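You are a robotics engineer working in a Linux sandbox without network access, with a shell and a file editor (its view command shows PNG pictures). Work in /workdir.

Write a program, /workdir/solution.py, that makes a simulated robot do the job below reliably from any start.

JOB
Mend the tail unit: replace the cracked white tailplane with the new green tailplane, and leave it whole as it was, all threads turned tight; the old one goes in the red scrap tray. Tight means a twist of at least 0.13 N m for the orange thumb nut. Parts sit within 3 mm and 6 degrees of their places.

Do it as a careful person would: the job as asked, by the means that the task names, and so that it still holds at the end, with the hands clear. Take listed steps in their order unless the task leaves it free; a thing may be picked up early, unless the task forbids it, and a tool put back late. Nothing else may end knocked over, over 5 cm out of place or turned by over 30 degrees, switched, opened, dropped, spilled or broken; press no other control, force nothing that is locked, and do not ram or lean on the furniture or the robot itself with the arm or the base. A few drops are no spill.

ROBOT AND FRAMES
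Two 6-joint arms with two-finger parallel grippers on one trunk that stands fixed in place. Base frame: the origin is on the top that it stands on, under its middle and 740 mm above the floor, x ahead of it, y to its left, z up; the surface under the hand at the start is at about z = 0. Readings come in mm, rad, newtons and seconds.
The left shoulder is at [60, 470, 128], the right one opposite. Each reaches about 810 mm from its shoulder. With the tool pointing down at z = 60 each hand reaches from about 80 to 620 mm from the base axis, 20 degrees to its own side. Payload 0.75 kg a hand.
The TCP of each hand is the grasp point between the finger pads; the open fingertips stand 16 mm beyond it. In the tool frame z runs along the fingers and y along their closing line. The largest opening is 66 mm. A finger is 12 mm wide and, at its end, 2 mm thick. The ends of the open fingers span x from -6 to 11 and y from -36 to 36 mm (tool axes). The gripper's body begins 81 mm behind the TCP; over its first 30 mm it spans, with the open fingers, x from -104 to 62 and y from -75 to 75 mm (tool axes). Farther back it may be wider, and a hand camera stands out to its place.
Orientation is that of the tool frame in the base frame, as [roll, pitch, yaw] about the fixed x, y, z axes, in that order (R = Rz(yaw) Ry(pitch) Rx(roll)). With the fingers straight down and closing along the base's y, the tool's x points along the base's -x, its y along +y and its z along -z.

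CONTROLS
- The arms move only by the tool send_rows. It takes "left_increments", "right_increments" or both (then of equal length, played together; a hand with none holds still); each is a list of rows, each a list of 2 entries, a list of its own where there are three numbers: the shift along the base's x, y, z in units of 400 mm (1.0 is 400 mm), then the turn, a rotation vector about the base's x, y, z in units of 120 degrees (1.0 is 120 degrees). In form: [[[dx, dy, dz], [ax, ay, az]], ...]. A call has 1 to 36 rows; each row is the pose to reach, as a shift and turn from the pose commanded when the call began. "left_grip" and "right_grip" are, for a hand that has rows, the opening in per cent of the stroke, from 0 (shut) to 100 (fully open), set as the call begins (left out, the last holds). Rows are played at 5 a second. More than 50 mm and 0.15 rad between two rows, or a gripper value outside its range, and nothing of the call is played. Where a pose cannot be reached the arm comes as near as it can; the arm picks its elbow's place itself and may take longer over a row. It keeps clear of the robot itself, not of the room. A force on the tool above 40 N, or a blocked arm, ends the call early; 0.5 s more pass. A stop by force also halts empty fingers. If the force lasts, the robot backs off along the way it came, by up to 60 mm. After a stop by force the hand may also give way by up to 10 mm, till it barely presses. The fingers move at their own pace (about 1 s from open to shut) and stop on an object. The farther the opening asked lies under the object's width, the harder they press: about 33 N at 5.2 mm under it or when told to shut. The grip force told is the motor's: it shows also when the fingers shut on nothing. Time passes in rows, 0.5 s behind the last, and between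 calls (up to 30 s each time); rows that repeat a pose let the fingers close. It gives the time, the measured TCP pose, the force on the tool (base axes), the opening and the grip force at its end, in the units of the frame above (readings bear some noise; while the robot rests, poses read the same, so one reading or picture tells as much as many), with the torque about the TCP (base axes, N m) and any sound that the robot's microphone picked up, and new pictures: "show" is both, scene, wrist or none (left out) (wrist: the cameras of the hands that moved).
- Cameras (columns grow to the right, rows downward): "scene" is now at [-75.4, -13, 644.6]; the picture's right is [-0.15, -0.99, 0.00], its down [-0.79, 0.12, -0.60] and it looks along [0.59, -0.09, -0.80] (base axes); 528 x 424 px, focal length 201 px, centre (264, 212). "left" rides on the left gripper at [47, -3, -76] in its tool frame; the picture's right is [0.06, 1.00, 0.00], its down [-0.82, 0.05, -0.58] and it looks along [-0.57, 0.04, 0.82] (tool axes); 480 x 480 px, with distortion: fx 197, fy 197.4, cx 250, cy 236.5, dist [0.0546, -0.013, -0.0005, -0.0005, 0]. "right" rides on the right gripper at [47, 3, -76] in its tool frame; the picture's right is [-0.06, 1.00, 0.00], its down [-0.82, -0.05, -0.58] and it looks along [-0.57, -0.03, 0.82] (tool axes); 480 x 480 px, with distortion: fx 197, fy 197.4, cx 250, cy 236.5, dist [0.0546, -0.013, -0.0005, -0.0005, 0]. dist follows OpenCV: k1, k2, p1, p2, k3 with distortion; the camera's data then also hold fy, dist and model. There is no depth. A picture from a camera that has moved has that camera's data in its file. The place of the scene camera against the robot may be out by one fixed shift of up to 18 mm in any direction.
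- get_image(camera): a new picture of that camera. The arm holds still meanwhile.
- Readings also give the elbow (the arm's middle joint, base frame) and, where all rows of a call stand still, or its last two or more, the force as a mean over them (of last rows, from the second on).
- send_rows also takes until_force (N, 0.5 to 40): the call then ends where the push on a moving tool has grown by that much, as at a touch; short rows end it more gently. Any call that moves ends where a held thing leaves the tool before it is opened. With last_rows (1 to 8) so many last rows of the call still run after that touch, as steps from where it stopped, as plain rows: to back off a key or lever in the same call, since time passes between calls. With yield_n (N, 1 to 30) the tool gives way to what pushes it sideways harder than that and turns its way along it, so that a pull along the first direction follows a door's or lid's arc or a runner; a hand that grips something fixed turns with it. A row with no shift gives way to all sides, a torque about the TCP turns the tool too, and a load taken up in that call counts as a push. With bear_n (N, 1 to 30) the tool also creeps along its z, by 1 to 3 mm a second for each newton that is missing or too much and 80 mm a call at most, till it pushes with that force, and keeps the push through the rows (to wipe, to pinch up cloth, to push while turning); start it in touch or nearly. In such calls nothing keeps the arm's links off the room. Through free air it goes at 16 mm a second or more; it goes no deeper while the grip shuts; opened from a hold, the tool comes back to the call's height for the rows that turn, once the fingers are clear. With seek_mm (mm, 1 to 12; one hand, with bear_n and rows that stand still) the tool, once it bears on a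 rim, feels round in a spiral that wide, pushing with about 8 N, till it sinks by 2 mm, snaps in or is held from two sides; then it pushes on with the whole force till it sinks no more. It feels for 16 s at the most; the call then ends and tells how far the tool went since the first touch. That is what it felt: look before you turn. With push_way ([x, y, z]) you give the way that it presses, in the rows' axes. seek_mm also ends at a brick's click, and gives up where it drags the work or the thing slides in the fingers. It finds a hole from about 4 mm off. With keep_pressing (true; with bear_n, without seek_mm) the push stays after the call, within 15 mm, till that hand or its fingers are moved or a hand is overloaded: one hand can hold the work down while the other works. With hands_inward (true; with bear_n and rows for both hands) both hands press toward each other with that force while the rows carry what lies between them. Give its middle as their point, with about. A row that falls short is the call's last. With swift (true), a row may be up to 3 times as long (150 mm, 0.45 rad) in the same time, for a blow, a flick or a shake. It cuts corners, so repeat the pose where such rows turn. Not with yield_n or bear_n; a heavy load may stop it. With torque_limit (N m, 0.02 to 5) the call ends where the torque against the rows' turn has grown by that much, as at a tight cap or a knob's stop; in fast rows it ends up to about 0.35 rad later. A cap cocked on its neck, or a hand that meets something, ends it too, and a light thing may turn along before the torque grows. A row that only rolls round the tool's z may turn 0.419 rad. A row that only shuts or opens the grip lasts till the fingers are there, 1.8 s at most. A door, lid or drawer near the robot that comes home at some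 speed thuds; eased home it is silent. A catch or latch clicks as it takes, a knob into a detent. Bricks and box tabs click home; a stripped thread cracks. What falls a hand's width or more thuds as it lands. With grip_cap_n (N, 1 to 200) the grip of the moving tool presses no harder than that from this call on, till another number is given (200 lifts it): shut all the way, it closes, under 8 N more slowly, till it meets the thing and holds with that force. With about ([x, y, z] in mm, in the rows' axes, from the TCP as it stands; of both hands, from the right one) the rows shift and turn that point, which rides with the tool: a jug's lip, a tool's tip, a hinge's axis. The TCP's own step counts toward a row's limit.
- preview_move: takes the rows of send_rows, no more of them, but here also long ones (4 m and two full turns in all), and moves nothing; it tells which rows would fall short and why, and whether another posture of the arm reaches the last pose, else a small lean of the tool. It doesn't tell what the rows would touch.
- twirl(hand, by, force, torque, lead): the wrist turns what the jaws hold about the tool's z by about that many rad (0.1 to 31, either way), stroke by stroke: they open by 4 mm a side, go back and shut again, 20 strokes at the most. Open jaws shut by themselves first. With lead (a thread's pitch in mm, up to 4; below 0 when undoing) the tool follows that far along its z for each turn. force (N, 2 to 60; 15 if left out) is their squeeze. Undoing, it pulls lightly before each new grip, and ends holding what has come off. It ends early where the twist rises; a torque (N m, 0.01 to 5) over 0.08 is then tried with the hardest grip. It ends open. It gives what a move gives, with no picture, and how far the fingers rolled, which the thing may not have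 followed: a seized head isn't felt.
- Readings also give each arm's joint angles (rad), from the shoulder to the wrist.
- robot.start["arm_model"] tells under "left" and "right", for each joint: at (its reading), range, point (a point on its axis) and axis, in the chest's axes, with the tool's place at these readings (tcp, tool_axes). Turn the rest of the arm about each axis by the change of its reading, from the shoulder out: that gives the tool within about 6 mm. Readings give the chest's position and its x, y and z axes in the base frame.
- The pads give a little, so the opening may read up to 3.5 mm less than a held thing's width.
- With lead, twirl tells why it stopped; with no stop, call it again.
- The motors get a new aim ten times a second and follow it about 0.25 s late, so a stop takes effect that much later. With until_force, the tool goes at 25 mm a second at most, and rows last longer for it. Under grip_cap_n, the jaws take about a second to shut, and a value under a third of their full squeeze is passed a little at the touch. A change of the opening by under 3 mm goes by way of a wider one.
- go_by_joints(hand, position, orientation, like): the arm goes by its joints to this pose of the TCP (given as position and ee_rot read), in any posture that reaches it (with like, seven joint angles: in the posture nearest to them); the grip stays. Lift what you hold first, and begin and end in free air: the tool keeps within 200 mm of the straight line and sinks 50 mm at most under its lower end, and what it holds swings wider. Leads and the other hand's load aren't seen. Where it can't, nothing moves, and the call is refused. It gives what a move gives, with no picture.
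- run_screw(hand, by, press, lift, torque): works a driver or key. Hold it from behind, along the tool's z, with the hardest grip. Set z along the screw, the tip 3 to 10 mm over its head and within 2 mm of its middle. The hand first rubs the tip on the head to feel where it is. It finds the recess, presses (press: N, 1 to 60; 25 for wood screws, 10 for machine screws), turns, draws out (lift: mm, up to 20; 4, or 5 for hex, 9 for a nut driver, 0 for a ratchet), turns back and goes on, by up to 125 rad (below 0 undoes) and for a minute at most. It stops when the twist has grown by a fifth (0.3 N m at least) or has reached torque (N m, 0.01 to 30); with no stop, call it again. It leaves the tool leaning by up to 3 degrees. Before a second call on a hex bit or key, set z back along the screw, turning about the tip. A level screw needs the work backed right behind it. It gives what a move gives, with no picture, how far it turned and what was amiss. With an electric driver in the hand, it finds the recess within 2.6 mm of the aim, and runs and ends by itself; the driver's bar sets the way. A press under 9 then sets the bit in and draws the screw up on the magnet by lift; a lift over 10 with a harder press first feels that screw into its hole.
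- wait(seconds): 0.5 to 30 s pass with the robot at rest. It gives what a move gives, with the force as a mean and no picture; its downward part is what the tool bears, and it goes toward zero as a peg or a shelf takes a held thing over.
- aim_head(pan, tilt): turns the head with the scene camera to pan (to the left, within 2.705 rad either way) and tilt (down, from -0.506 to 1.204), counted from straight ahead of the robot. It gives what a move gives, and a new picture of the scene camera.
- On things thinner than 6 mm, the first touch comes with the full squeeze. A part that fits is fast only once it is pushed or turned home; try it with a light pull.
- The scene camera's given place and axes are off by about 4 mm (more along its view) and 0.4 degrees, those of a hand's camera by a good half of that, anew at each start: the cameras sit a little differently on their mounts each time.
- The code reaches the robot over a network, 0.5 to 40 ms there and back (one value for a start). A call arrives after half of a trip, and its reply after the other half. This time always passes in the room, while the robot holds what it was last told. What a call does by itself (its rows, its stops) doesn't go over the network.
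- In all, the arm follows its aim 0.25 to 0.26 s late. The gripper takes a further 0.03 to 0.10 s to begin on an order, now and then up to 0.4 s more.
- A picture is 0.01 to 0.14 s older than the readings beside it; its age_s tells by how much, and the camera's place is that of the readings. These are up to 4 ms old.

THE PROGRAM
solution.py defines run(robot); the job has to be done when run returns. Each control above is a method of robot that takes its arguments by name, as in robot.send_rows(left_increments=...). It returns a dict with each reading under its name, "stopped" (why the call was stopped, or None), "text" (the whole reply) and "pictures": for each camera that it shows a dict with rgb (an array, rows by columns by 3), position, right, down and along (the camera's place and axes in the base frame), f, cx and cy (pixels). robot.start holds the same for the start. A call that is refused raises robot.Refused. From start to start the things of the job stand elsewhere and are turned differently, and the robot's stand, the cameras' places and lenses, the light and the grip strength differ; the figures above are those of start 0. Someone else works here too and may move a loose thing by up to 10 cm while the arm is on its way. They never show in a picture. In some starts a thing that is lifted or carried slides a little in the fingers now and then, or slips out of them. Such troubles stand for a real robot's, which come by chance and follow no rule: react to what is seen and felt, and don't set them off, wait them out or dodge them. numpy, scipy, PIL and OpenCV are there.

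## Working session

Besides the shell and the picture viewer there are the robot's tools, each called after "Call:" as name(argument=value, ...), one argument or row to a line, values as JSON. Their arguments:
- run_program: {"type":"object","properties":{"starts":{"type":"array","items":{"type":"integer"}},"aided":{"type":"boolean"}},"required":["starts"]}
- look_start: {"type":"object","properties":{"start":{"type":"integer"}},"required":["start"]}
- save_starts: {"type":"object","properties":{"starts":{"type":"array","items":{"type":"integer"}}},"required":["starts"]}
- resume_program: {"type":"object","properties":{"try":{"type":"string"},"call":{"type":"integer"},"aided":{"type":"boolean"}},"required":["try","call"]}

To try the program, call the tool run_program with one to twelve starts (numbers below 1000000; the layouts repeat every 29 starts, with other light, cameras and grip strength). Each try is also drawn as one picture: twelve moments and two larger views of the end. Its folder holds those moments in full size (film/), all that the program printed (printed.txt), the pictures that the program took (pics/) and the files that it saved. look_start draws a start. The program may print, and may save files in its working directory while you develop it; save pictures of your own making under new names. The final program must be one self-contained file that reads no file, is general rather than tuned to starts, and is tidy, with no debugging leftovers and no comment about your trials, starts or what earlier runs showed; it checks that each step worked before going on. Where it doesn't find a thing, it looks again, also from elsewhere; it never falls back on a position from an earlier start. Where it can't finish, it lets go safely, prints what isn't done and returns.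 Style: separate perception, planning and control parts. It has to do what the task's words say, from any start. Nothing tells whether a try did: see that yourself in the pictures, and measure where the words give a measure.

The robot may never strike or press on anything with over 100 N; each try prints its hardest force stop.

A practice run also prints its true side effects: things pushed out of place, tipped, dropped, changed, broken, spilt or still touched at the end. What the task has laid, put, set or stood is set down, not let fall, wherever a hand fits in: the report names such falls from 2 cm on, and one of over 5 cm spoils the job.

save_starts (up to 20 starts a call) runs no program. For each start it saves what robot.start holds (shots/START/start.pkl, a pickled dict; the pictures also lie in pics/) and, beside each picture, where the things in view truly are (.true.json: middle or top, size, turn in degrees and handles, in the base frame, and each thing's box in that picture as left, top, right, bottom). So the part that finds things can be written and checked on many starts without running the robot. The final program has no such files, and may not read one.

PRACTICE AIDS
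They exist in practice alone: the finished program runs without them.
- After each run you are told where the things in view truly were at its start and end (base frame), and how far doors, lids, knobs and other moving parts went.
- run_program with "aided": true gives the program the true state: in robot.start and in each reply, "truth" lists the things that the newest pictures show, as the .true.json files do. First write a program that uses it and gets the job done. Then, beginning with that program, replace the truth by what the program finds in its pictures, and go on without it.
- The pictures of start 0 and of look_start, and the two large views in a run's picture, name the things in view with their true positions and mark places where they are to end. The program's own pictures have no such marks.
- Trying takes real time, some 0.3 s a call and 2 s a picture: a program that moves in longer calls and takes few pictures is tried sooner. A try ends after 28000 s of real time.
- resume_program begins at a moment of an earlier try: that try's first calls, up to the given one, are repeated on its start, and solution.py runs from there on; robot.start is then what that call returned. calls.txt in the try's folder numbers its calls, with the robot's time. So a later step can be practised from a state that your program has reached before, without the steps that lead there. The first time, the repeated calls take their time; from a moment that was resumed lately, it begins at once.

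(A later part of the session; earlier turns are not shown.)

View /workdir/tmp/s.png

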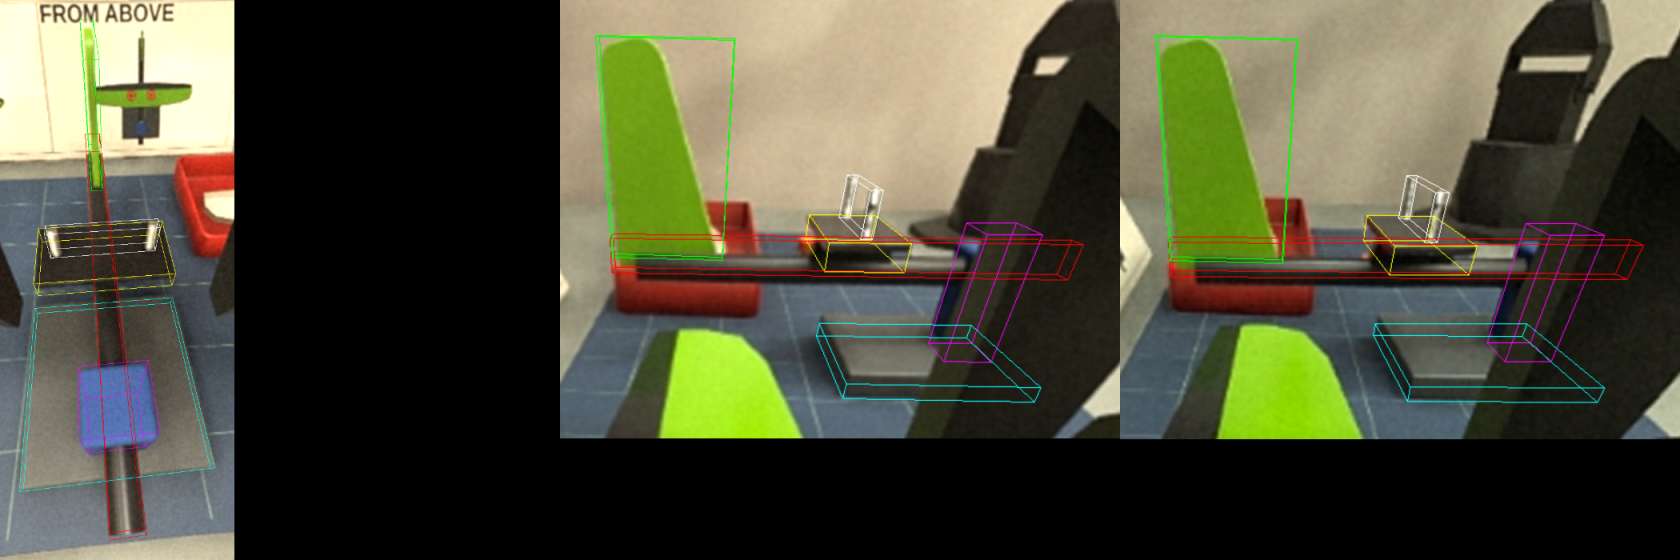

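```bash
cd /workdir && ls && wc -l src/*.py && cat mk.sh && cat src/a_geom.py src/b_view.py
```

```text
__pycache__
cont.py
core.py
data.py
exp0.py
exp1.py
exp10.py
exp11.py
exp2.py
exp3.py
exp4.py
exp5.py
exp6.py
exp7.py
exp8.py
exp9.py
explib.py
full.py
kin.py
last.py
lib6.py
lib8.py
mk.sh
mkstate.py
n.sh
old
pics
res.py
rs.py
runs
shots
solution.py
src
start0
state.py
t1.py
t10.py
t11.py
t12.py
t13.py
t14.py
t15.py
t16.py
t17.py
t18.py
t19.py
t2.py
t20.py
t21.py
t22.py
t23.py
t24.py
t25.py
t26.py
t27.py
t28.py
t29.py
t3.py
t30.py
t31.py
t32.py
t33.py
t34.py
t35.py
t36.py
t37.py
t38.py
t39.py
t4.py
t40.py
t41.py
t42.py
t5.py
t6.py
t7.py
t8.py
t9.py
tl.sh
tmp
tools.py
vis.py
  102 src/a_geom.py
  255 src/b_view.py
  309 src/c_things.py
  270 src/d_plan.py
   56 src/dbg.py
  214 src/e_arm.py
  497 src/f_job.py
 1703 total
#!/bin/bash
cd /workdir; cat src/[a-z]_*.py src/dbg.py "$@" > solution.py; python3 -m py_compile solution.py; cat src/[a-z]_*.py src/dbg.py > core.py
import itertools
import math
from functools import partial

import cv2
import numpy as np
from scipy import ndimage as ndi
from scipy.optimize import least_squares
from scipy.spatial import cKDTree
from scipy.spatial.transform import Rotation

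# ----------------------------------------------------------------------------
# Geometry helpers (millimetres and radians; poses are 4 x 4 matrices)
# ----------------------------------------------------------------------------


def turn(vector):
    return Rotation.from_rotvec(vector).as_matrix()


def turn_of(matrix):
    return Rotation.from_matrix(matrix).as_rotvec()


def pose(rotation=None, position=(0, 0, 0)):
    result = np.eye(4)
    if rotation is not None:
        result[:3, :3] = rotation
    result[:3, 3] = position
    return result


def flat(position, yaw=0.0):
    return pose(turn([0, 0, yaw]), position)


def tipped(pitch, yaw):
    return turn([0, 0, yaw]) @ turn([0, pitch, 0])


def downward(position, yaw=0.0, pitch=0.0):
    """A tool pose with the fingers down; at yaw 0 they close along y. A pitch below 0 lowers the camera."""
    return pose(tipped(pitch, yaw) @ np.diag([-1.0, 1.0, -1.0]), position)


def inverse(frame):
    return pose(frame[:3, :3].T, -frame[:3, :3].T @ frame[:3, 3])


def carry(frame, points):
    return np.asarray(points, float) @ frame[:3, :3].T + frame[:3, 3]


def offset(goal, start):
    """The shift and the turn vector that lead from start to goal."""
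    return np.r_[goal[:3, 3] - start[:3, 3], turn_of(goal[:3, :3] @ start[:3, :3].T)]


def displaced(frame, step):
    return pose(turn(step[3:]) @ frame[:3, :3], frame[:3, 3] + step[:3])


def shifted(frame, shift):
    return pose(frame[:3, :3], frame[:3, 3] + shift)


def raised(frame, height):
    return shifted(frame, [0, 0, height])


def levelled(frame, height):
    return flat([frame[0, 3], frame[1, 3], height], yaw_of(frame))


def tilt_of(frame):
    return math.acos(np.clip(frame[2, 2], -1, 1))


def yaw_of(frame):
    return math.atan2(-frame[0, 1], frame[1, 1])


def wrapped(angle):
    return (angle + math.pi) % (2 * math.pi) - math.pi


def length(vector):
    return float(np.linalg.norm(vector))


def unit(vectors):
    return vectors / np.maximum(np.linalg.norm(vectors, axis=-1, keepdims=True), 1e-9)


def apart(one, other):
    return length(one[:3, 3] - other[:3, 3])


def orthonormal(matrix):
    left, _, right = np.linalg.svd(matrix)
    return left @ right


# ----------------------------------------------------------------------------
# Perception: cameras
# ----------------------------------------------------------------------------

BOARD_TOP = 9.0
BOARD_HALF = np.array([140.0, 400.0])
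GRID = 50.0
CAMERA_MOUNT = {
    "right": pose(turn(np.radians([-26.90, -28.55, 90.21])), [47.0, 2.6, -76.3]),
    "left": pose(turn(np.radians([-28.10, -26.45, 83.63])), [47.0, -2.6, -76.3]),
}
# Straight edges of a finger in the tool frame; y counts from the pad's face.
FINGER_EDGES = np.array([[[-1.6, 0.14, 16.0], [-23.4, 6.2, -45.0]],
                         [[9.0, 0.35, 15.8], [-1.0, 0.21, 15.5]],
                         [[17.52, 20.74, -30.0], [8.01, 2.36, 15.5]]])


def sample(image, points):
    """Bilinear look-up at pixel positions of any leading shape."""
    points = np.asarray(points, float)
    where = [points[..., 1].ravel(), points[..., 0].ravel()]
    layers = [image] if image.ndim == 2 else np.moveaxis(image, 2, 0)
    values = np.stack([ndi.map_coordinates(layer, where, order=1, mode="nearest") for layer in layers], -1)
    return values.reshape(points.shape[:-1] + image.shape[2:])


class View:
    """One picture with its lens, and the camera's pose in the frame in use."""

    def __init__(self, picture):
        self.image = np.asarray(picture["rgb"], np.float32)
        self.focal = np.array([picture["f"], picture.get("fy", picture["f"])], float)
        self.centre = np.array([picture["cx"], picture["cy"]], float) - 0.5
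        self.dist = np.array(picture.get("dist", np.zeros(5)), float)
        axes = np.column_stack([picture["right"], picture["down"], picture["along"]])
        self.pose = pose(orthonormal(axes), picture["position"])

    def rays(self, pixels):
        """Directions in the camera's own axes."""
        lens = np.array([[self.focal[0], 0, self.centre[0]], [0, self.focal[1], self.centre[1]], [0, 0, 1]])
        pixels = np.asarray(pixels, float).reshape(-1, 1, 2)
        plain = cv2.undistortPointsIter(pixels, lens, self.dist, None, None, (3, 20, 1e-6)).reshape(-1, 2)
        return np.column_stack([plain, np.ones(len(plain))])

    def project(self, points, camera=None):
        local = carry(inverse(self.pose if camera is None else camera), points)
        depth = np.maximum(local[..., 2], 1e-3)
        x, y = local[..., 0] / depth, local[..., 1] / depth
        k1, k2, p1, p2, k3 = self.dist
        r2 = np.minimum(x * x + y * y, 4.0)
        gain = 1 + r2 * (k1 + r2 * (k2 + r2 * k3))
        bent = np.stack([x * gain + 2 * p1 * x * y + p2 * (r2 + 2 * x * x),
                         y * gain + p1 * (r2 + 2 * y * y) + 2 * p2 * x * y], -1)
        return bent * self.focal + self.centre

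    def on_plane(self, pixels, height):
        """Where the pixels' rays meet the level plane at this height."""
        ways = self.rays(pixels) @ self.pose[:3, :3].T
        eye = self.pose[:3, 3]
        return eye + ways * ((height - eye[2]) / np.minimum(ways[:, 2], -1e-3))[:, None]

    def shows(self, pixels, margin=3):
        size = np.array(self.image.shape[1::-1])
        return ((pixels >= margin) & (pixels < size - margin)).all(-1)

    def outline(self, points, ways, camera=None):
        """Pixels of edge points, and the picture's normals to their directions."""
        pixels = self.project(points, camera)
        along = unit(self.project(points + 0.1 * ways, camera) - pixels)
        return pixels, np.stack([-along[..., 1], along[..., 0]], -1)


def find_steps(layer, pixels, normals, reach):
    """Along each normal: the place where the layer rises most steeply, and that slope."""
    steps = np.arange(-reach, reach + 0.01, 0.5)
    line = pixels[:, None] + steps[None, :, None] * normals[:, None]
    beside = (normals[:, ::-1] * [-1, 1])[:, None]
    profile = sum(sample(layer, line + k * beside) for k in (-0.7, 0, 0.7)) / 3
    slope = 2 * ndi.gaussian_filter1d(profile, 1.5, axis=1, order=1, mode="nearest")
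    peak = np.clip(slope.argmax(1), 1, len(steps) - 2)
    before, top, after = (slope[np.arange(len(pixels)), peak + k] for k in (-1, 0, 1))
    fraction = np.clip(0.5 * (before - after) / np.minimum(before - 2 * top + after, -1e-6), -1, 1)
    inside = (peak > 1) & (peak < len(steps) - 2)
    return pixels + (steps[peak] + 0.5 * fraction)[:, None] * normals, top * inside


def finger_outline(opening):
    points, ways = [], []
    for side in (-1, 1):
        for edge, shares in zip(FINGER_EDGES, (np.linspace(0.05, 0.8, 20), np.linspace(0.2, 0.8, 6),
                                               np.linspace(0.2, 0.95, 16))):
            first, last = (edge + [0, opening / 2, 0]) * [1, side, 1]
            points += [first + share * (last - first) for share in shares]
            ways += [side * unit(last - first)] * len(shares)
    return np.array(points), np.array(ways)


def finger_mask(view, mount, opening):
    """The two wedges of the picture in which the fingers stand."""
    mask = np.zeros(view.image.shape[:2], np.uint8)
    for side in (-1, 1):
        (inner, up), _, (out, outer) = view.project((FINGER_EDGES + [0, opening / 2, 0]) * [1, side, 1], mount)
        wedge = [inner, inner + 900 * unit(up - inner), outer + 900 * unit(out - outer), outer]
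        cv2.fillPoly(mask, [np.int32(wedge)], 1)
    return cv2.dilate(mask, np.ones((9, 9))) > 0


def measure_mount(view, side, opening):
    """The hand camera's pose in the tool frame, from the open fingers' outline; None if unclear."""
    nominal = CAMERA_MOUNT[side]
    light = 16 * np.sqrt(view.image.max(2) + 1)
    soft = ndi.gaussian_filter(light, 1.5)
    points, ways = finger_outline(opening)
    across, deep = np.arange(-7.5, 7.6, 1.5), np.arange(-12, 12.1, 1.5)
    trials = np.stack(np.meshgrid(across, across, deep), -1).reshape(-1, 3) @ nominal[:3, :3].T
    pixels, normals = view.outline(points - trials[:, None], ways, nominal)
    inner = sample(soft, pixels - 3 * normals)
    score = np.clip(sample(soft, pixels + 3 * normals) - inner, -10, 40) - np.maximum(inner - 140, 0)
    step = np.r_[trials[score.sum(1).argmax()], 0, 0, 0]
    for reach in (7, 4, 3):
        pixels, normals = view.outline(points, ways, displaced(nominal, step))
        found, slope = find_steps(light, pixels, normals, reach)
        clear = (slope > 5) & view.shows(pixels, 8)

        def misfit(trial):
            pixels, normals = view.outline(points, ways, displaced(nominal, trial))
            return np.r_[((found - pixels) * normals).sum(1) * clear, 200 * trial[3:]]

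        fit = least_squares(misfit, step, loss="cauchy", f_scale=reach / 8, x_scale="jac", max_nfev=15)
        step = fit.x
    agreeing = clear & (np.abs(fit.fun[:len(points)]) < 0.6)
    return displaced(nominal, step) if agreeing.mean() > 0.65 else None


def grid_ridges(view):
    """Points on the thin light lines of the board, with their normals in the picture."""
    grey = view.image @ np.float32([0.3, 0.6, 0.1])
    gx, gy, xx, xy, yy = (ndi.gaussian_filter(grey, 1.1, order=order)
                          for order in ((0, 1), (1, 0), (0, 2), (1, 1), (2, 0)))
    spread = np.hypot(xx - yy, 2 * xy)
    sharp, blunt = (spread - xx - yy) / 2, (spread + xx + yy) / 2
    weight = np.maximum(sharp, 0)
    angle = 0.5 * np.arctan2(ndi.gaussian_filter(-2 * xy * weight, 1.5),
                             ndi.gaussian_filter((yy - xx) * weight, 1.5))
    nx, ny = np.cos(angle), np.sin(angle)
    bend = -(xx * nx * nx + 2 * xy * nx * ny + yy * ny * ny)
    crest = (gx * nx + gy * ny) / np.maximum(bend, 1e-6)
    ridge = ((bend > np.maximum(0.8, 0.016 * ndi.gaussian_filter(grey, 3))) & (np.abs(blunt) < 0.5 * sharp)
             & (np.abs(crest) * np.maximum(np.abs(nx), np.abs(ny)) <= 0.55))
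    rows, columns = np.nonzero(ridge)
    normals = np.column_stack([nx[ridge], ny[ridge]])
    points = np.column_stack([columns, rows]) + crest[ridge][:, None] * normals
    soft = cv2.GaussianBlur(view.image, (0, 0), 1.0)
    one, middle, other = (sample(soft, points + k * normals) for k in (-3.5, 0, 3.5))
    ground = (one + other) / 2
    keep = (view.shows(points, 4) & (np.abs(one - other).max(1) < 0.12 * ground.mean(1) + 3)
            & (ground[:, 2] > 0.8 * ground[:, 0]) & (ground[:, 2] > 0.7 * ground[:, 1])
            & (ground.mean(1) > 18) & ((middle - np.maximum(one, other))[:, 1] > 1.5))
    points, normals = points[keep], normals[keep]
    if len(points) < 20:
        return points[:0], normals[:0]
    pairs = cKDTree(points).query_pairs(14.0, output_type="ndarray")
    own, mate = np.r_[pairs[:, 0], pairs[:, 1]], np.r_[pairs[:, 1], pairs[:, 0]]
    dx, dy = (points[mate] - points[own]).T
    for width in (1.6, 0.9):
        in_line = ((np.abs(dx * normals[own, 0] + dy * normals[own, 1]) < width)
                   & (np.abs((normals[own] * normals[mate]).sum(1)) > 0.9))
        count = np.bincount(own[in_line], minlength=len(points)) + 1
        mx, my, sxx, sxy, syy = (np.bincount(own[in_line], values[in_line], len(points)) / count
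                                 for values in (dx, dy, dx * dx, dx * dy, dy * dy))
        sxx, sxy, syy = sxx - mx * mx, sxy - mx * my, syy - my * my
        angle = 0.5 * np.arctan2(2 * sxy, sxx - syy)
        normals = np.column_stack([-np.sin(angle), np.cos(angle)])
    keep = (count >= 7) & (sxx + syy > 8)
    return points[keep], normals[keep]


class GridFit:
    """Finds the camera's pose over the board from its grid; the expected pose settles the cell."""

    def __init__(self, view):
        self.expected = view.pose
        self.focal = view.focal.mean()
        points, normals = grid_ridges(view)
        if len(points):
            near = (np.abs(view.on_plane(points, BOARD_TOP)[:, :2]) < BOARD_HALF + 90).all(1)
            points, normals = points[near], normals[near]
        self.count = len(points)
        if self.count:
            self.rays = view.rays(points)
            self.ahead = view.rays(points + normals[:, ::-1] * [-1, 1])

    def families(self, rotation):
        """For each point the board axis (0 or 1) along which its line runs."""
        here, ahead = self.rays @ rotation.T, self.ahead @ rotation.T
        way = np.abs(ahead[:, :2] / ahead[:, 2:] - here[:, :2] / here[:, 2:])
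        return (way[:, 1] > way[:, 0]).astype(int)

    def rotation_from_directions(self):
        rotation = self.expected[:3, :3]
        planes = unit(np.cross(self.rays, self.ahead))
        for scale in (0.15, 0.1, 0.06, 0.04, 0.03, 0.02, 0.02):
            ways, normals = np.eye(3)[self.families(rotation)], planes @ rotation.T
            error, slope = (normals * ways).sum(1), np.cross(normals, ways)
            weighted = slope.T / (1 + (error / scale) ** 2) ** 2
            rotation = turn(-np.linalg.solve(weighted @ slope + 0.01 * np.eye(3), weighted @ error)) @ rotation
        return rotation

    def position_from_spacing(self, rotation):
        across = 1 - self.families(rotation)
        ways = self.rays @ rotation.T
        slopes = ways[:, :2] / -ways[:, 2:]
        heights = self.expected[2, 3] - BOARD_TOP + np.arange(-24, 24.1)
        waves = np.exp(2j * np.pi * np.outer(heights, slopes[np.arange(self.count), across]) / GRID)
        waves /= 1 + (slopes ** 2).sum(1)
        sums = np.stack([waves[:, across == axis].sum(1) for axis in (0, 1)], 1)
        best = np.abs(sums).sum(1).argmax()
        return np.r_[-np.angle(sums[best]) * GRID / (2 * np.pi), heights[best] + BOARD_TOP]

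    def refine(self, rotation, eye):
        """Returns the pose, the share of the points that agree, and the position's spread."""
        family = self.families(rotation)
        ways, index = np.eye(3)[family], (np.arange(self.count), 1 - family)
        for scale in (4, 3, 2, 1.2, 0.8, 0.5, 0.5, 0.5):
            eye[:2] -= GRID * np.round((eye[:2] - self.expected[:2, 3]) / GRID)
            rays = self.rays @ rotation.T
            line = eye + rays * ((BOARD_TOP - eye[2]) / np.minimum(rays[:, 2], -1e-3))[:, None]
            line[index] = GRID * np.round(line[index] / GRID)
            planes = np.cross(line - eye, ways)
            gain = self.focal / np.linalg.norm((planes @ rotation)[:, :2], axis=1)
            error = (planes * rays).sum(1) * gain
            slope = np.column_stack([np.cross(rays, ways), np.cross(rays, planes)]) * gain[:, None]
            usable = (np.abs(line[:, :2]) < BOARD_HALF).all(1) & (np.abs(line[index]) < BOARD_HALF[1] - 1.5 * GRID)
            weighted = slope.T * usable / (1 + (error / scale) ** 2) ** 2
            normal = weighted @ slope + np.diag([1e-4] * 3 + [1.0] * 3)
            step = -np.linalg.solve(normal, weighted @ error)
            eye, rotation = eye + step[:3], turn(step[3:]) @ rotation
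        share = (usable & (np.abs(error) < 0.7)).sum() / max(usable.sum(), 0.5 * self.count)
        return pose(rotation, eye), share, 0.5 * math.sqrt(np.trace(np.linalg.inv(normal)[:3, :3]))

    def solve(self):
        """The camera's pose, or None where the grid is not seen well enough."""
        if self.count < 120:
            return None
        aimed = self.rotation_from_directions()
        nudges = [np.zeros(3)] + [sign * 0.05 * axis for axis in np.eye(3)[:2] for sign in (1, -1)]
        for rotation in [self.expected[:3, :3]] + [turn(nudge) @ aimed for nudge in nudges]:
            found, share, spread = self.refine(rotation, self.position_from_spacing(rotation))
            step = offset(found, self.expected)
            if share > 0.85 and spread < 1.5 and abs(step[2]) < 25 and length(step[3:]) < 0.25:
                self.share, self.spread = share, spread
                return found
        return None
```

```bash
cd /workdir && cat src/c_things.py
```

```text
# ----------------------------------------------------------------------------
# Perception: the things of the job (a thing's frame lies in the middle of its top)
# ----------------------------------------------------------------------------

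NUT_HEIGHT = 14.0
PLANE_THICKNESS = 7.0
HOLES = np.array([[0.0, -26.0, 0.0], [0.0, 26.0, 0.0]])
STUD_RADIUS = 2.5
STUD_HEIGHT = 19.0
TRAY_HEIGHT = 30.0
TRAY_FLOOR = 4.0
WORK_AREA = np.array([[-260.0, -540.0], [220.0, 540.0]])
CELL = 2.5


def ring(radius, count=48):
    angles = np.linspace(0, 2 * math.pi, count, endpoint=False)
    return radius * np.column_stack([np.cos(angles), np.sin(angles)])


def at_height(points, height):
    return np.column_stack([points, np.full(len(points), height)])


def mirrored(half):
    """A counter-clockwise outline from its half on the side of positive y."""
    half = np.array(half, float)
    return np.vstack([half, half[::-1] * [1, -1]])


def hue_mask(image, hues, saturation, brightness):
    hue, strength, value = np.moveaxis(cv2.cvtColor(cv2.GaussianBlur(image, (0, 0), 0.8), cv2.COLOR_RGB2HSV), 2, 0)
    return ((hue - hues[0]) % 360 < hues[1] - hues[0]) & (strength > saturation) & (value > brightness)


def orange(image):
    glaring = ndi.binary_erosion(hue_mask(image, (11, 33), 0.28, 150))
    return hue_mask(image, (11, 30), 0.55, 35) | glaring


def red(image):
    return hue_mask(image, (-10, 11), 0.55, 40)


def green(image):
    return hue_mask(image, (62, 100), 0.55, 35)


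def white(image):
    return ~hue_mask(image, (0, 360), 0.42, 0) & (image[..., 0] > np.maximum(image[..., 2], 105))


def dark(image):
    return cv2.GaussianBlur(image, (0, 0), 0.8).max(2) < 62


def bare_board(view):
    """An image that is 1 where the board's own colour shows, -1 on other things, and 0 on the fingers."""
    smooth = cv2.medianBlur(view.image, 5) + 1
    tint = np.log(smooth[..., 2:] / smooth[..., :2])
    spots = np.mgrid[-130:131:10, -390:391:10].reshape(2, -1).T
    pixels = view.project(at_height(spots, BOARD_TOP))
    tints = sample(tint, pixels[view.shows(pixels) & (sample(np.float32(view.hidden), pixels) < 0.5)])
    usual = np.median(tints[tints[:, 0] >= np.median(tints[:, 0])], 0) if len(tints) else np.full(2, np.inf)
    return np.where((tint > usual - [0.2, 0.15]).all(2), 1.0, -1.0) * ~view.hidden


class Shape:
    """An upright prism of one colour. `contrast` weighs red, green and blue so that it stands out."""

    REACH = 8.0

    def __init__(self, name, corners, sides, colour, contrast, holes=(), painted=None, quorum=0.6):
        self.name, self.corners, self.colour, self.quorum = name, corners, colour, quorum
        self.contrast = np.float32(contrast)
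        points, outward, lows = [], [], []
        for number, (first, last) in enumerate(zip(corners, np.roll(corners, -1, 0))):
            count = math.ceil(length(last - first) / 4)
            points += [first + (last - first) * (k + 0.5) / count for k in range(count)]
            outward += [unit(last - first)[::-1] * [1, -1]] * count
            lows += [sides[number != painted]] * count
        for centre, radius in holes:
            points += list(centre + ring(radius, 20))
            outward += list(-ring(1.0, 20))
            lows += [sides[0]] * 20
        self.points, self.outward, self.lows = at_height(points, sides[0]), at_height(outward, 0.0), np.array(lows)

    def edges(self, frame, eye):
        """Points of the outline as seen from the eye, and their directions."""
        facing = ((carry(inverse(frame), eye) - self.points) * self.outward).sum(1) > 0
        points = np.column_stack([self.points[:, :2], np.where(facing, self.lows, self.points[:, 2])])
        return carry(frame, points), np.cross(self.outward, [0, 0, 1]) @ frame[:3, :3].T

    def layers(self, image):
        """A layer in which the shape is bright, and the places where fingers may hide it."""
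        return image @ self.contrast, dark(image) & ~self.colour(image)

    def fit(self, view, guess, play, reach):
        """The frame that lays the outline on the picture's edges, and the share of it that agrees.

        `play` tells how far each shift and turn (in the guess's axes) may differ from the guess.
        """
        layer, hidden = self.layers(view.image)
        play = np.maximum(play, [0.01] * 3 + [1e-4] * 3)
        step = np.zeros(6)

        def placed(trial):
            return guess @ pose(turn(trial[3:]), trial[:3])

        for reach in (reach, (reach + 3) / 2, 3.0, 2.5):
            frame = placed(step)
            points, ways = self.edges(frame, view.pose[:3, 3])
            pixels, normals = view.outline(points, ways)
            found, slope = find_steps(layer, pixels, normals, reach)
            visible = view.shows(pixels) & (sample(np.float32(hidden), pixels + 2 * normals) < 0.5)
            clear = visible & (slope > 4)
            if clear.sum() < 20:
                return guess, 0.0
            local = carry(inverse(frame), points)

            def misfit(trial):
                gaps = ((found - view.project(carry(placed(trial), local))) * normals).sum(1)
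                return np.r_[gaps * clear, 0.3 * trial / play]

            result = least_squares(misfit, step, loss="soft_l1" if reach > 3 else "cauchy", f_scale=reach / 6,
                                   x_scale=np.minimum(play, [1, 1, 1, 0.02, 0.02, 0.02]), max_nfev=12)
            step = result.x
        return placed(step), (clear & (np.abs(result.fun[:-6]) < 0.9)).sum() / max(visible.sum(), 30)

    def evidence(self, view):
        """An image that is 1 on the shape's colour, -1 elsewhere, and 0 on the fingers."""
        colour = self.colour(view.image)
        return np.float32(colour) - (~colour & ~view.hidden)

    def match(self, view, guess, play):
        """The frame near the guess at which the outline best parts the shape from the rest."""
        evidence, chance = self.evidence(view), np.random.default_rng(0)
        points, ways = (values[::2] for values in self.edges(guess, view.pose[:3, 3]))
        normals = view.outline(points, ways)[1]
        steps = chance.normal(0, play, (600, 6))
        for blur in np.geomspace(8, 1, 14):
            soft = cv2.GaussianBlur(evidence, (0, 0), 0.7 * blur)
            moved = carry(inverse(guess), points) @ turn(steps[:, 3:]).transpose(0, 2, 1) + steps[:, None, :3]
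            pixels = view.project(carry(guess, moved))
            contrast = sample(soft, pixels + blur * normals) - sample(soft, pixels - blur * normals)
            best = steps[np.argsort(-(contrast * view.shows(pixels)).sum(1))[:40]]
            steps = best.mean(0) + 0.25 * chance.normal(size=(300, len(best))) @ (best - best.mean(0))
        return guess @ pose(turn(best.mean(0)[3:]), best.mean(0)[:3])

    def locate(self, view, guess, play, wider=None):
        """The shape's frame near the guess, or None. Where it fits badly, it is given the wider play."""
        frame, share = self.fit(view, guess, play, self.REACH)
        if share < 0.85 and wider is not None:
            matched = self.fit(view, self.match(view, guess, wider), wider, 5.0)
            self.alt = (share, matched[1])  #D
            frame, share = matched if matched[1] > share + 0.08 else (frame, share)
        self.share = share  #D
        return frame if share >= self.quorum else None

    def stencils(self, yaw):
        """The shape from above, and a band around it, as weights."""
        corners = carry(flat([0, 0, 0], yaw), at_height(self.corners, 0.0))[:, :2] / CELL
        half = np.ceil(np.abs(corners).max(0)).astype(int) + 6
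        inside = np.zeros(2 * half + 1, np.uint8)
        cv2.fillPoly(inside, [np.int32(16 * (corners + half)[:, ::-1])], 1, shift=4)
        distance = ndi.distance_transform_edt(1 - inside)
        band = (distance > 1.5) & (distance < 4.5)
        return np.float32(inside / inside.sum()), np.float32(band / band.sum())

    def search(self, view, heights):
        """The rough frame at which the shape lies level anywhere in the picture, or None."""
        evidence = self.evidence(view)
        xs, ys = (np.arange(low, high, CELL) for low, high in WORK_AREA.T)
        best, found = 0.6, None
        for height in heights:
            pixels = view.project(np.stack(np.meshgrid(xs, ys, [height], indexing="ij"), -1)[:, :, 0])
            above = np.float32(sample(evidence, pixels) * view.shows(pixels))
            for yaw in np.radians(np.arange(-180, 180, 5)):
                inside, band = (cv2.filter2D(above, -1, weights, borderType=cv2.BORDER_CONSTANT)
                                for weights in self.stencils(yaw))
                scores = np.minimum(inside, -band) + 0.2 * (inside - band)
                row, column = np.unravel_index(scores.argmax(), scores.shape)
                if scores[row, column] > best:
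                    best, found = scores[row, column], flat([xs[row], ys[column], height], yaw)
        self.score = best  #D
        return found


class Studs(Shape):
    """Bright upright studs; the frame lies in the face that they rise from."""

    REACH = 4.5

    def __init__(self, feet, height, contrast):
        super().__init__("stud", ring(STUD_RADIUS, 20), (height - 0.5, 0.0), None, contrast, quorum=0.55)
        self.feet, self.height = feet, height

    def edges(self, frame, eye):
        points, ways = [], []
        for foot in (frame @ flat(foot) for foot in self.feet):
            ends, turns = super().edges(foot, eye)
            across = unit(np.cross(eye - foot[:3, 3], foot[:3, 2]))
            rises = np.outer(np.arange(1.0, self.height - 1), foot[:3, 2])
            points += [ends] + [foot[:3, 3] + side * STUD_RADIUS * across + rises for side in (-1, 1)]
            ways += [turns] + [np.tile(side * foot[:3, 2], (len(rises), 1)) for side in (-1, 1)]
        return np.vstack(points), np.vstack(ways)

    def layers(self, image):
        return 16 * np.sqrt(np.minimum(image @ self.contrast, 150)), np.zeros(image.shape[:2])

    def evidence(self, view):
        return self.layers(view.image)[0]


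PLANE_OUTLINE = [(26, 40), (20, 127.5), (2, 130), (-11, 124), (-19, 100), (-26, 40)]
PLANE_HOLES = [(hole[:2], 2.8) for hole in HOLES]
NUT = Shape("thumb nut", ring(10.5), (0, -10), orange, (1, -1, 0))
OLD_PLANE = Shape("white tailplane", mirrored(PLANE_OUTLINE), (0, -PLANE_THICKNESS), white, (0.7, 0.3, 0),
                  holes=PLANE_HOLES, quorum=0.35)
NEW_PLANE = Shape("green tailplane", mirrored([(12, 128.5)] + PLANE_OUTLINE[2:]), (0, -PLANE_THICKNESS), green,
                  (-0.5, 1, -0.5), holes=PLANE_HOLES, painted=9, quorum=0.45)
BARE_STUDS = Studs(HOLES, STUD_HEIGHT, (1, 0, 0))
STUD_END = Studs(np.zeros((1, 3)), STUD_HEIGHT - PLANE_THICKNESS, (0, 0, 1))
TRAY = Shape("scrap tray", mirrored([(52.5, 150), (47.5, 155), (-47.5, 155), (-52.5, 150)]), (0, -TRAY_HEIGHT), red,
             (1, -1, 0))
NUT_BODY = [np.vstack([at_height(ring(radius, 24), height) for height in ends])
            for radius, ends in ((10.5, (0, -10)), (6.5, (-10, -NUT_HEIGHT)))]
NUT_POSTURES = [tipped(0, 0), tipped(math.pi, 0)] + [
    tipped(tilt, yaw) for tilt in (math.pi / 4, math.pi / 2) for yaw in np.radians(np.arange(0, 360, 10))]


class OrangeSpot:
    """An orange patch of a picture. Compared with drawings of a nut, it tells how and where one lies."""

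    SIZE = 48

    def __init__(self, view, mask):
        self.area = int(mask.sum())
        self.middle = np.array(ndi.center_of_mass(mask))[::-1]
        self.way, beside, below = unit(view.rays(self.middle + [[0, 0], [1, 0], [0, 1]]) @ view.pose[:3, :3].T)
        self.eye = view.pose[:3, 3]
        self.distance = math.sqrt(365 / (self.area * length(np.cross(beside - self.way, below - self.way))))
        across = unit(np.cross(self.way, [0, 1, 0]))
        self.axes = np.array([across, np.cross(self.way, across)])
        self.gain = 1.4 * self.distance
        cells = (np.stack(np.meshgrid(*[np.arange(self.SIZE)] * 2), -1) - self.SIZE / 2) / self.gain
        pixels = view.project(self.eye + self.distance * (self.way + cells @ self.axes))
        self.outline = sample(np.float32(mask), pixels)
        light = sample(view.image[..., 0], pixels) / np.median(view.image[mask][:, 0])
        core = sample(ndi.distance_transform_edt(mask), pixels) > 0.17 * math.sqrt(self.area)
        self.patch = self.outline * np.where(core, np.minimum(light / 0.85, 1), 1)

    def covers(self, frame, margin):
        """Whether the patch lies where a nut with this frame would be seen."""
        return length(np.cross(carry(frame, [0, 0, -5]) - self.eye, self.way)) < margin

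    def draw(self, frame):
        """A nut's outline in this patch, and the same with its dark bore."""
        canvas, drawings = np.zeros((4 * self.SIZE, 4 * self.SIZE), np.float32), []
        bore = at_height(ring(2.6, 16), -NUT_HEIGHT * (frame[:3, 2] @ self.way > 0))
        for points, shade in ((NUT_BODY[0], 1.0), (NUT_BODY[1], 1.0), (bore, 0.3)):
            ways = carry(frame, points) - self.eye
            cells = ways @ self.axes.T / (ways @ self.way)[:, None] * self.gain + self.SIZE / 2
            cv2.fillConvexPoly(canvas, cv2.convexHull(np.int32(64 * cells + 24)), shade, shift=4)
            drawings.append(cv2.resize(canvas, None, fx=0.25, fy=0.25, interpolation=cv2.INTER_AREA))
        return drawings[1:]

    def compare(self, posture):
        """How much a nut in this posture differs from the patch, and the frame where it fits best."""
        middle = self.eye + self.distance * self.way
        for _ in range(3):
            frame = pose(posture, middle + 5 * posture[:, 2])
            outline, patch = self.draw(frame)
            shift = np.subtract(ndi.center_of_mass(self.outline), ndi.center_of_mass(outline))[::-1]
            middle = middle + shift @ self.axes * length(middle - self.eye) / self.gain
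            middle = self.eye + (middle - self.eye) * math.sqrt(outline.sum() / self.outline.sum())
        return (cv2.GaussianBlur(np.float32(patch - self.patch), (0, 0), 1.0) ** 2).sum() / self.outline.sum(), frame

    def as_nut(self):
        """The frame of the nut that the patch shows, or None. A nut that seems near the board lies on it."""
        difference, frame = min((self.compare(posture) for posture in NUT_POSTURES), key=lambda result: result[0])
        gap = carry(frame, np.vstack(NUT_BODY))[:, 2].min() - BOARD_TOP
        if abs(gap) < 0.055 * self.distance:
            frame = shifted(frame, -gap * self.way / self.way[2])
        self.difference = difference  #D
        return frame if difference < 0.06 else None


def orange_spots(view):
    """The orange patches that may be nuts lying about the work place."""
    labels, count = ndi.label(ndi.binary_fill_holes(orange(view.image)))
    sizes = np.bincount(labels.ravel())
    spots = [OrangeSpot(view, labels == number) for number in range(1, count + 1) if 50 < sizes[number] < 6000]
    places = [spot.eye + spot.distance * spot.way for spot in spots]
    return [spot for spot, place in zip(spots, places)
            if -25 < place[2] < 130 and ((place[:2] > WORK_AREA[0]) & (place[:2] < WORK_AREA[1])).all()]


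def nut_pair(view, height):
    """The frame between two upright nuts that stand as far apart as the studs, or None."""
    guesses = [flat(view.on_plane(spot.middle, height - 5)[0] + [0, 0, 5]) for spot in orange_spots(view)]
    fits = [NUT.fit(view, guess, [20, 20, 0, 0, 0, 0], 5) for guess in guesses]
    for one, other in itertools.combinations([frame for frame, share in fits if share > NUT.quorum], 2):
        if abs(apart(one, other) - length(HOLES[1] - HOLES[0])) < 3:
            way = (one - other)[:3, 3] * np.sign((one - other)[1, 3])
            return flat((one + other)[:3, 3] / 2, math.atan2(-way[0], way[1]))
    return None
```

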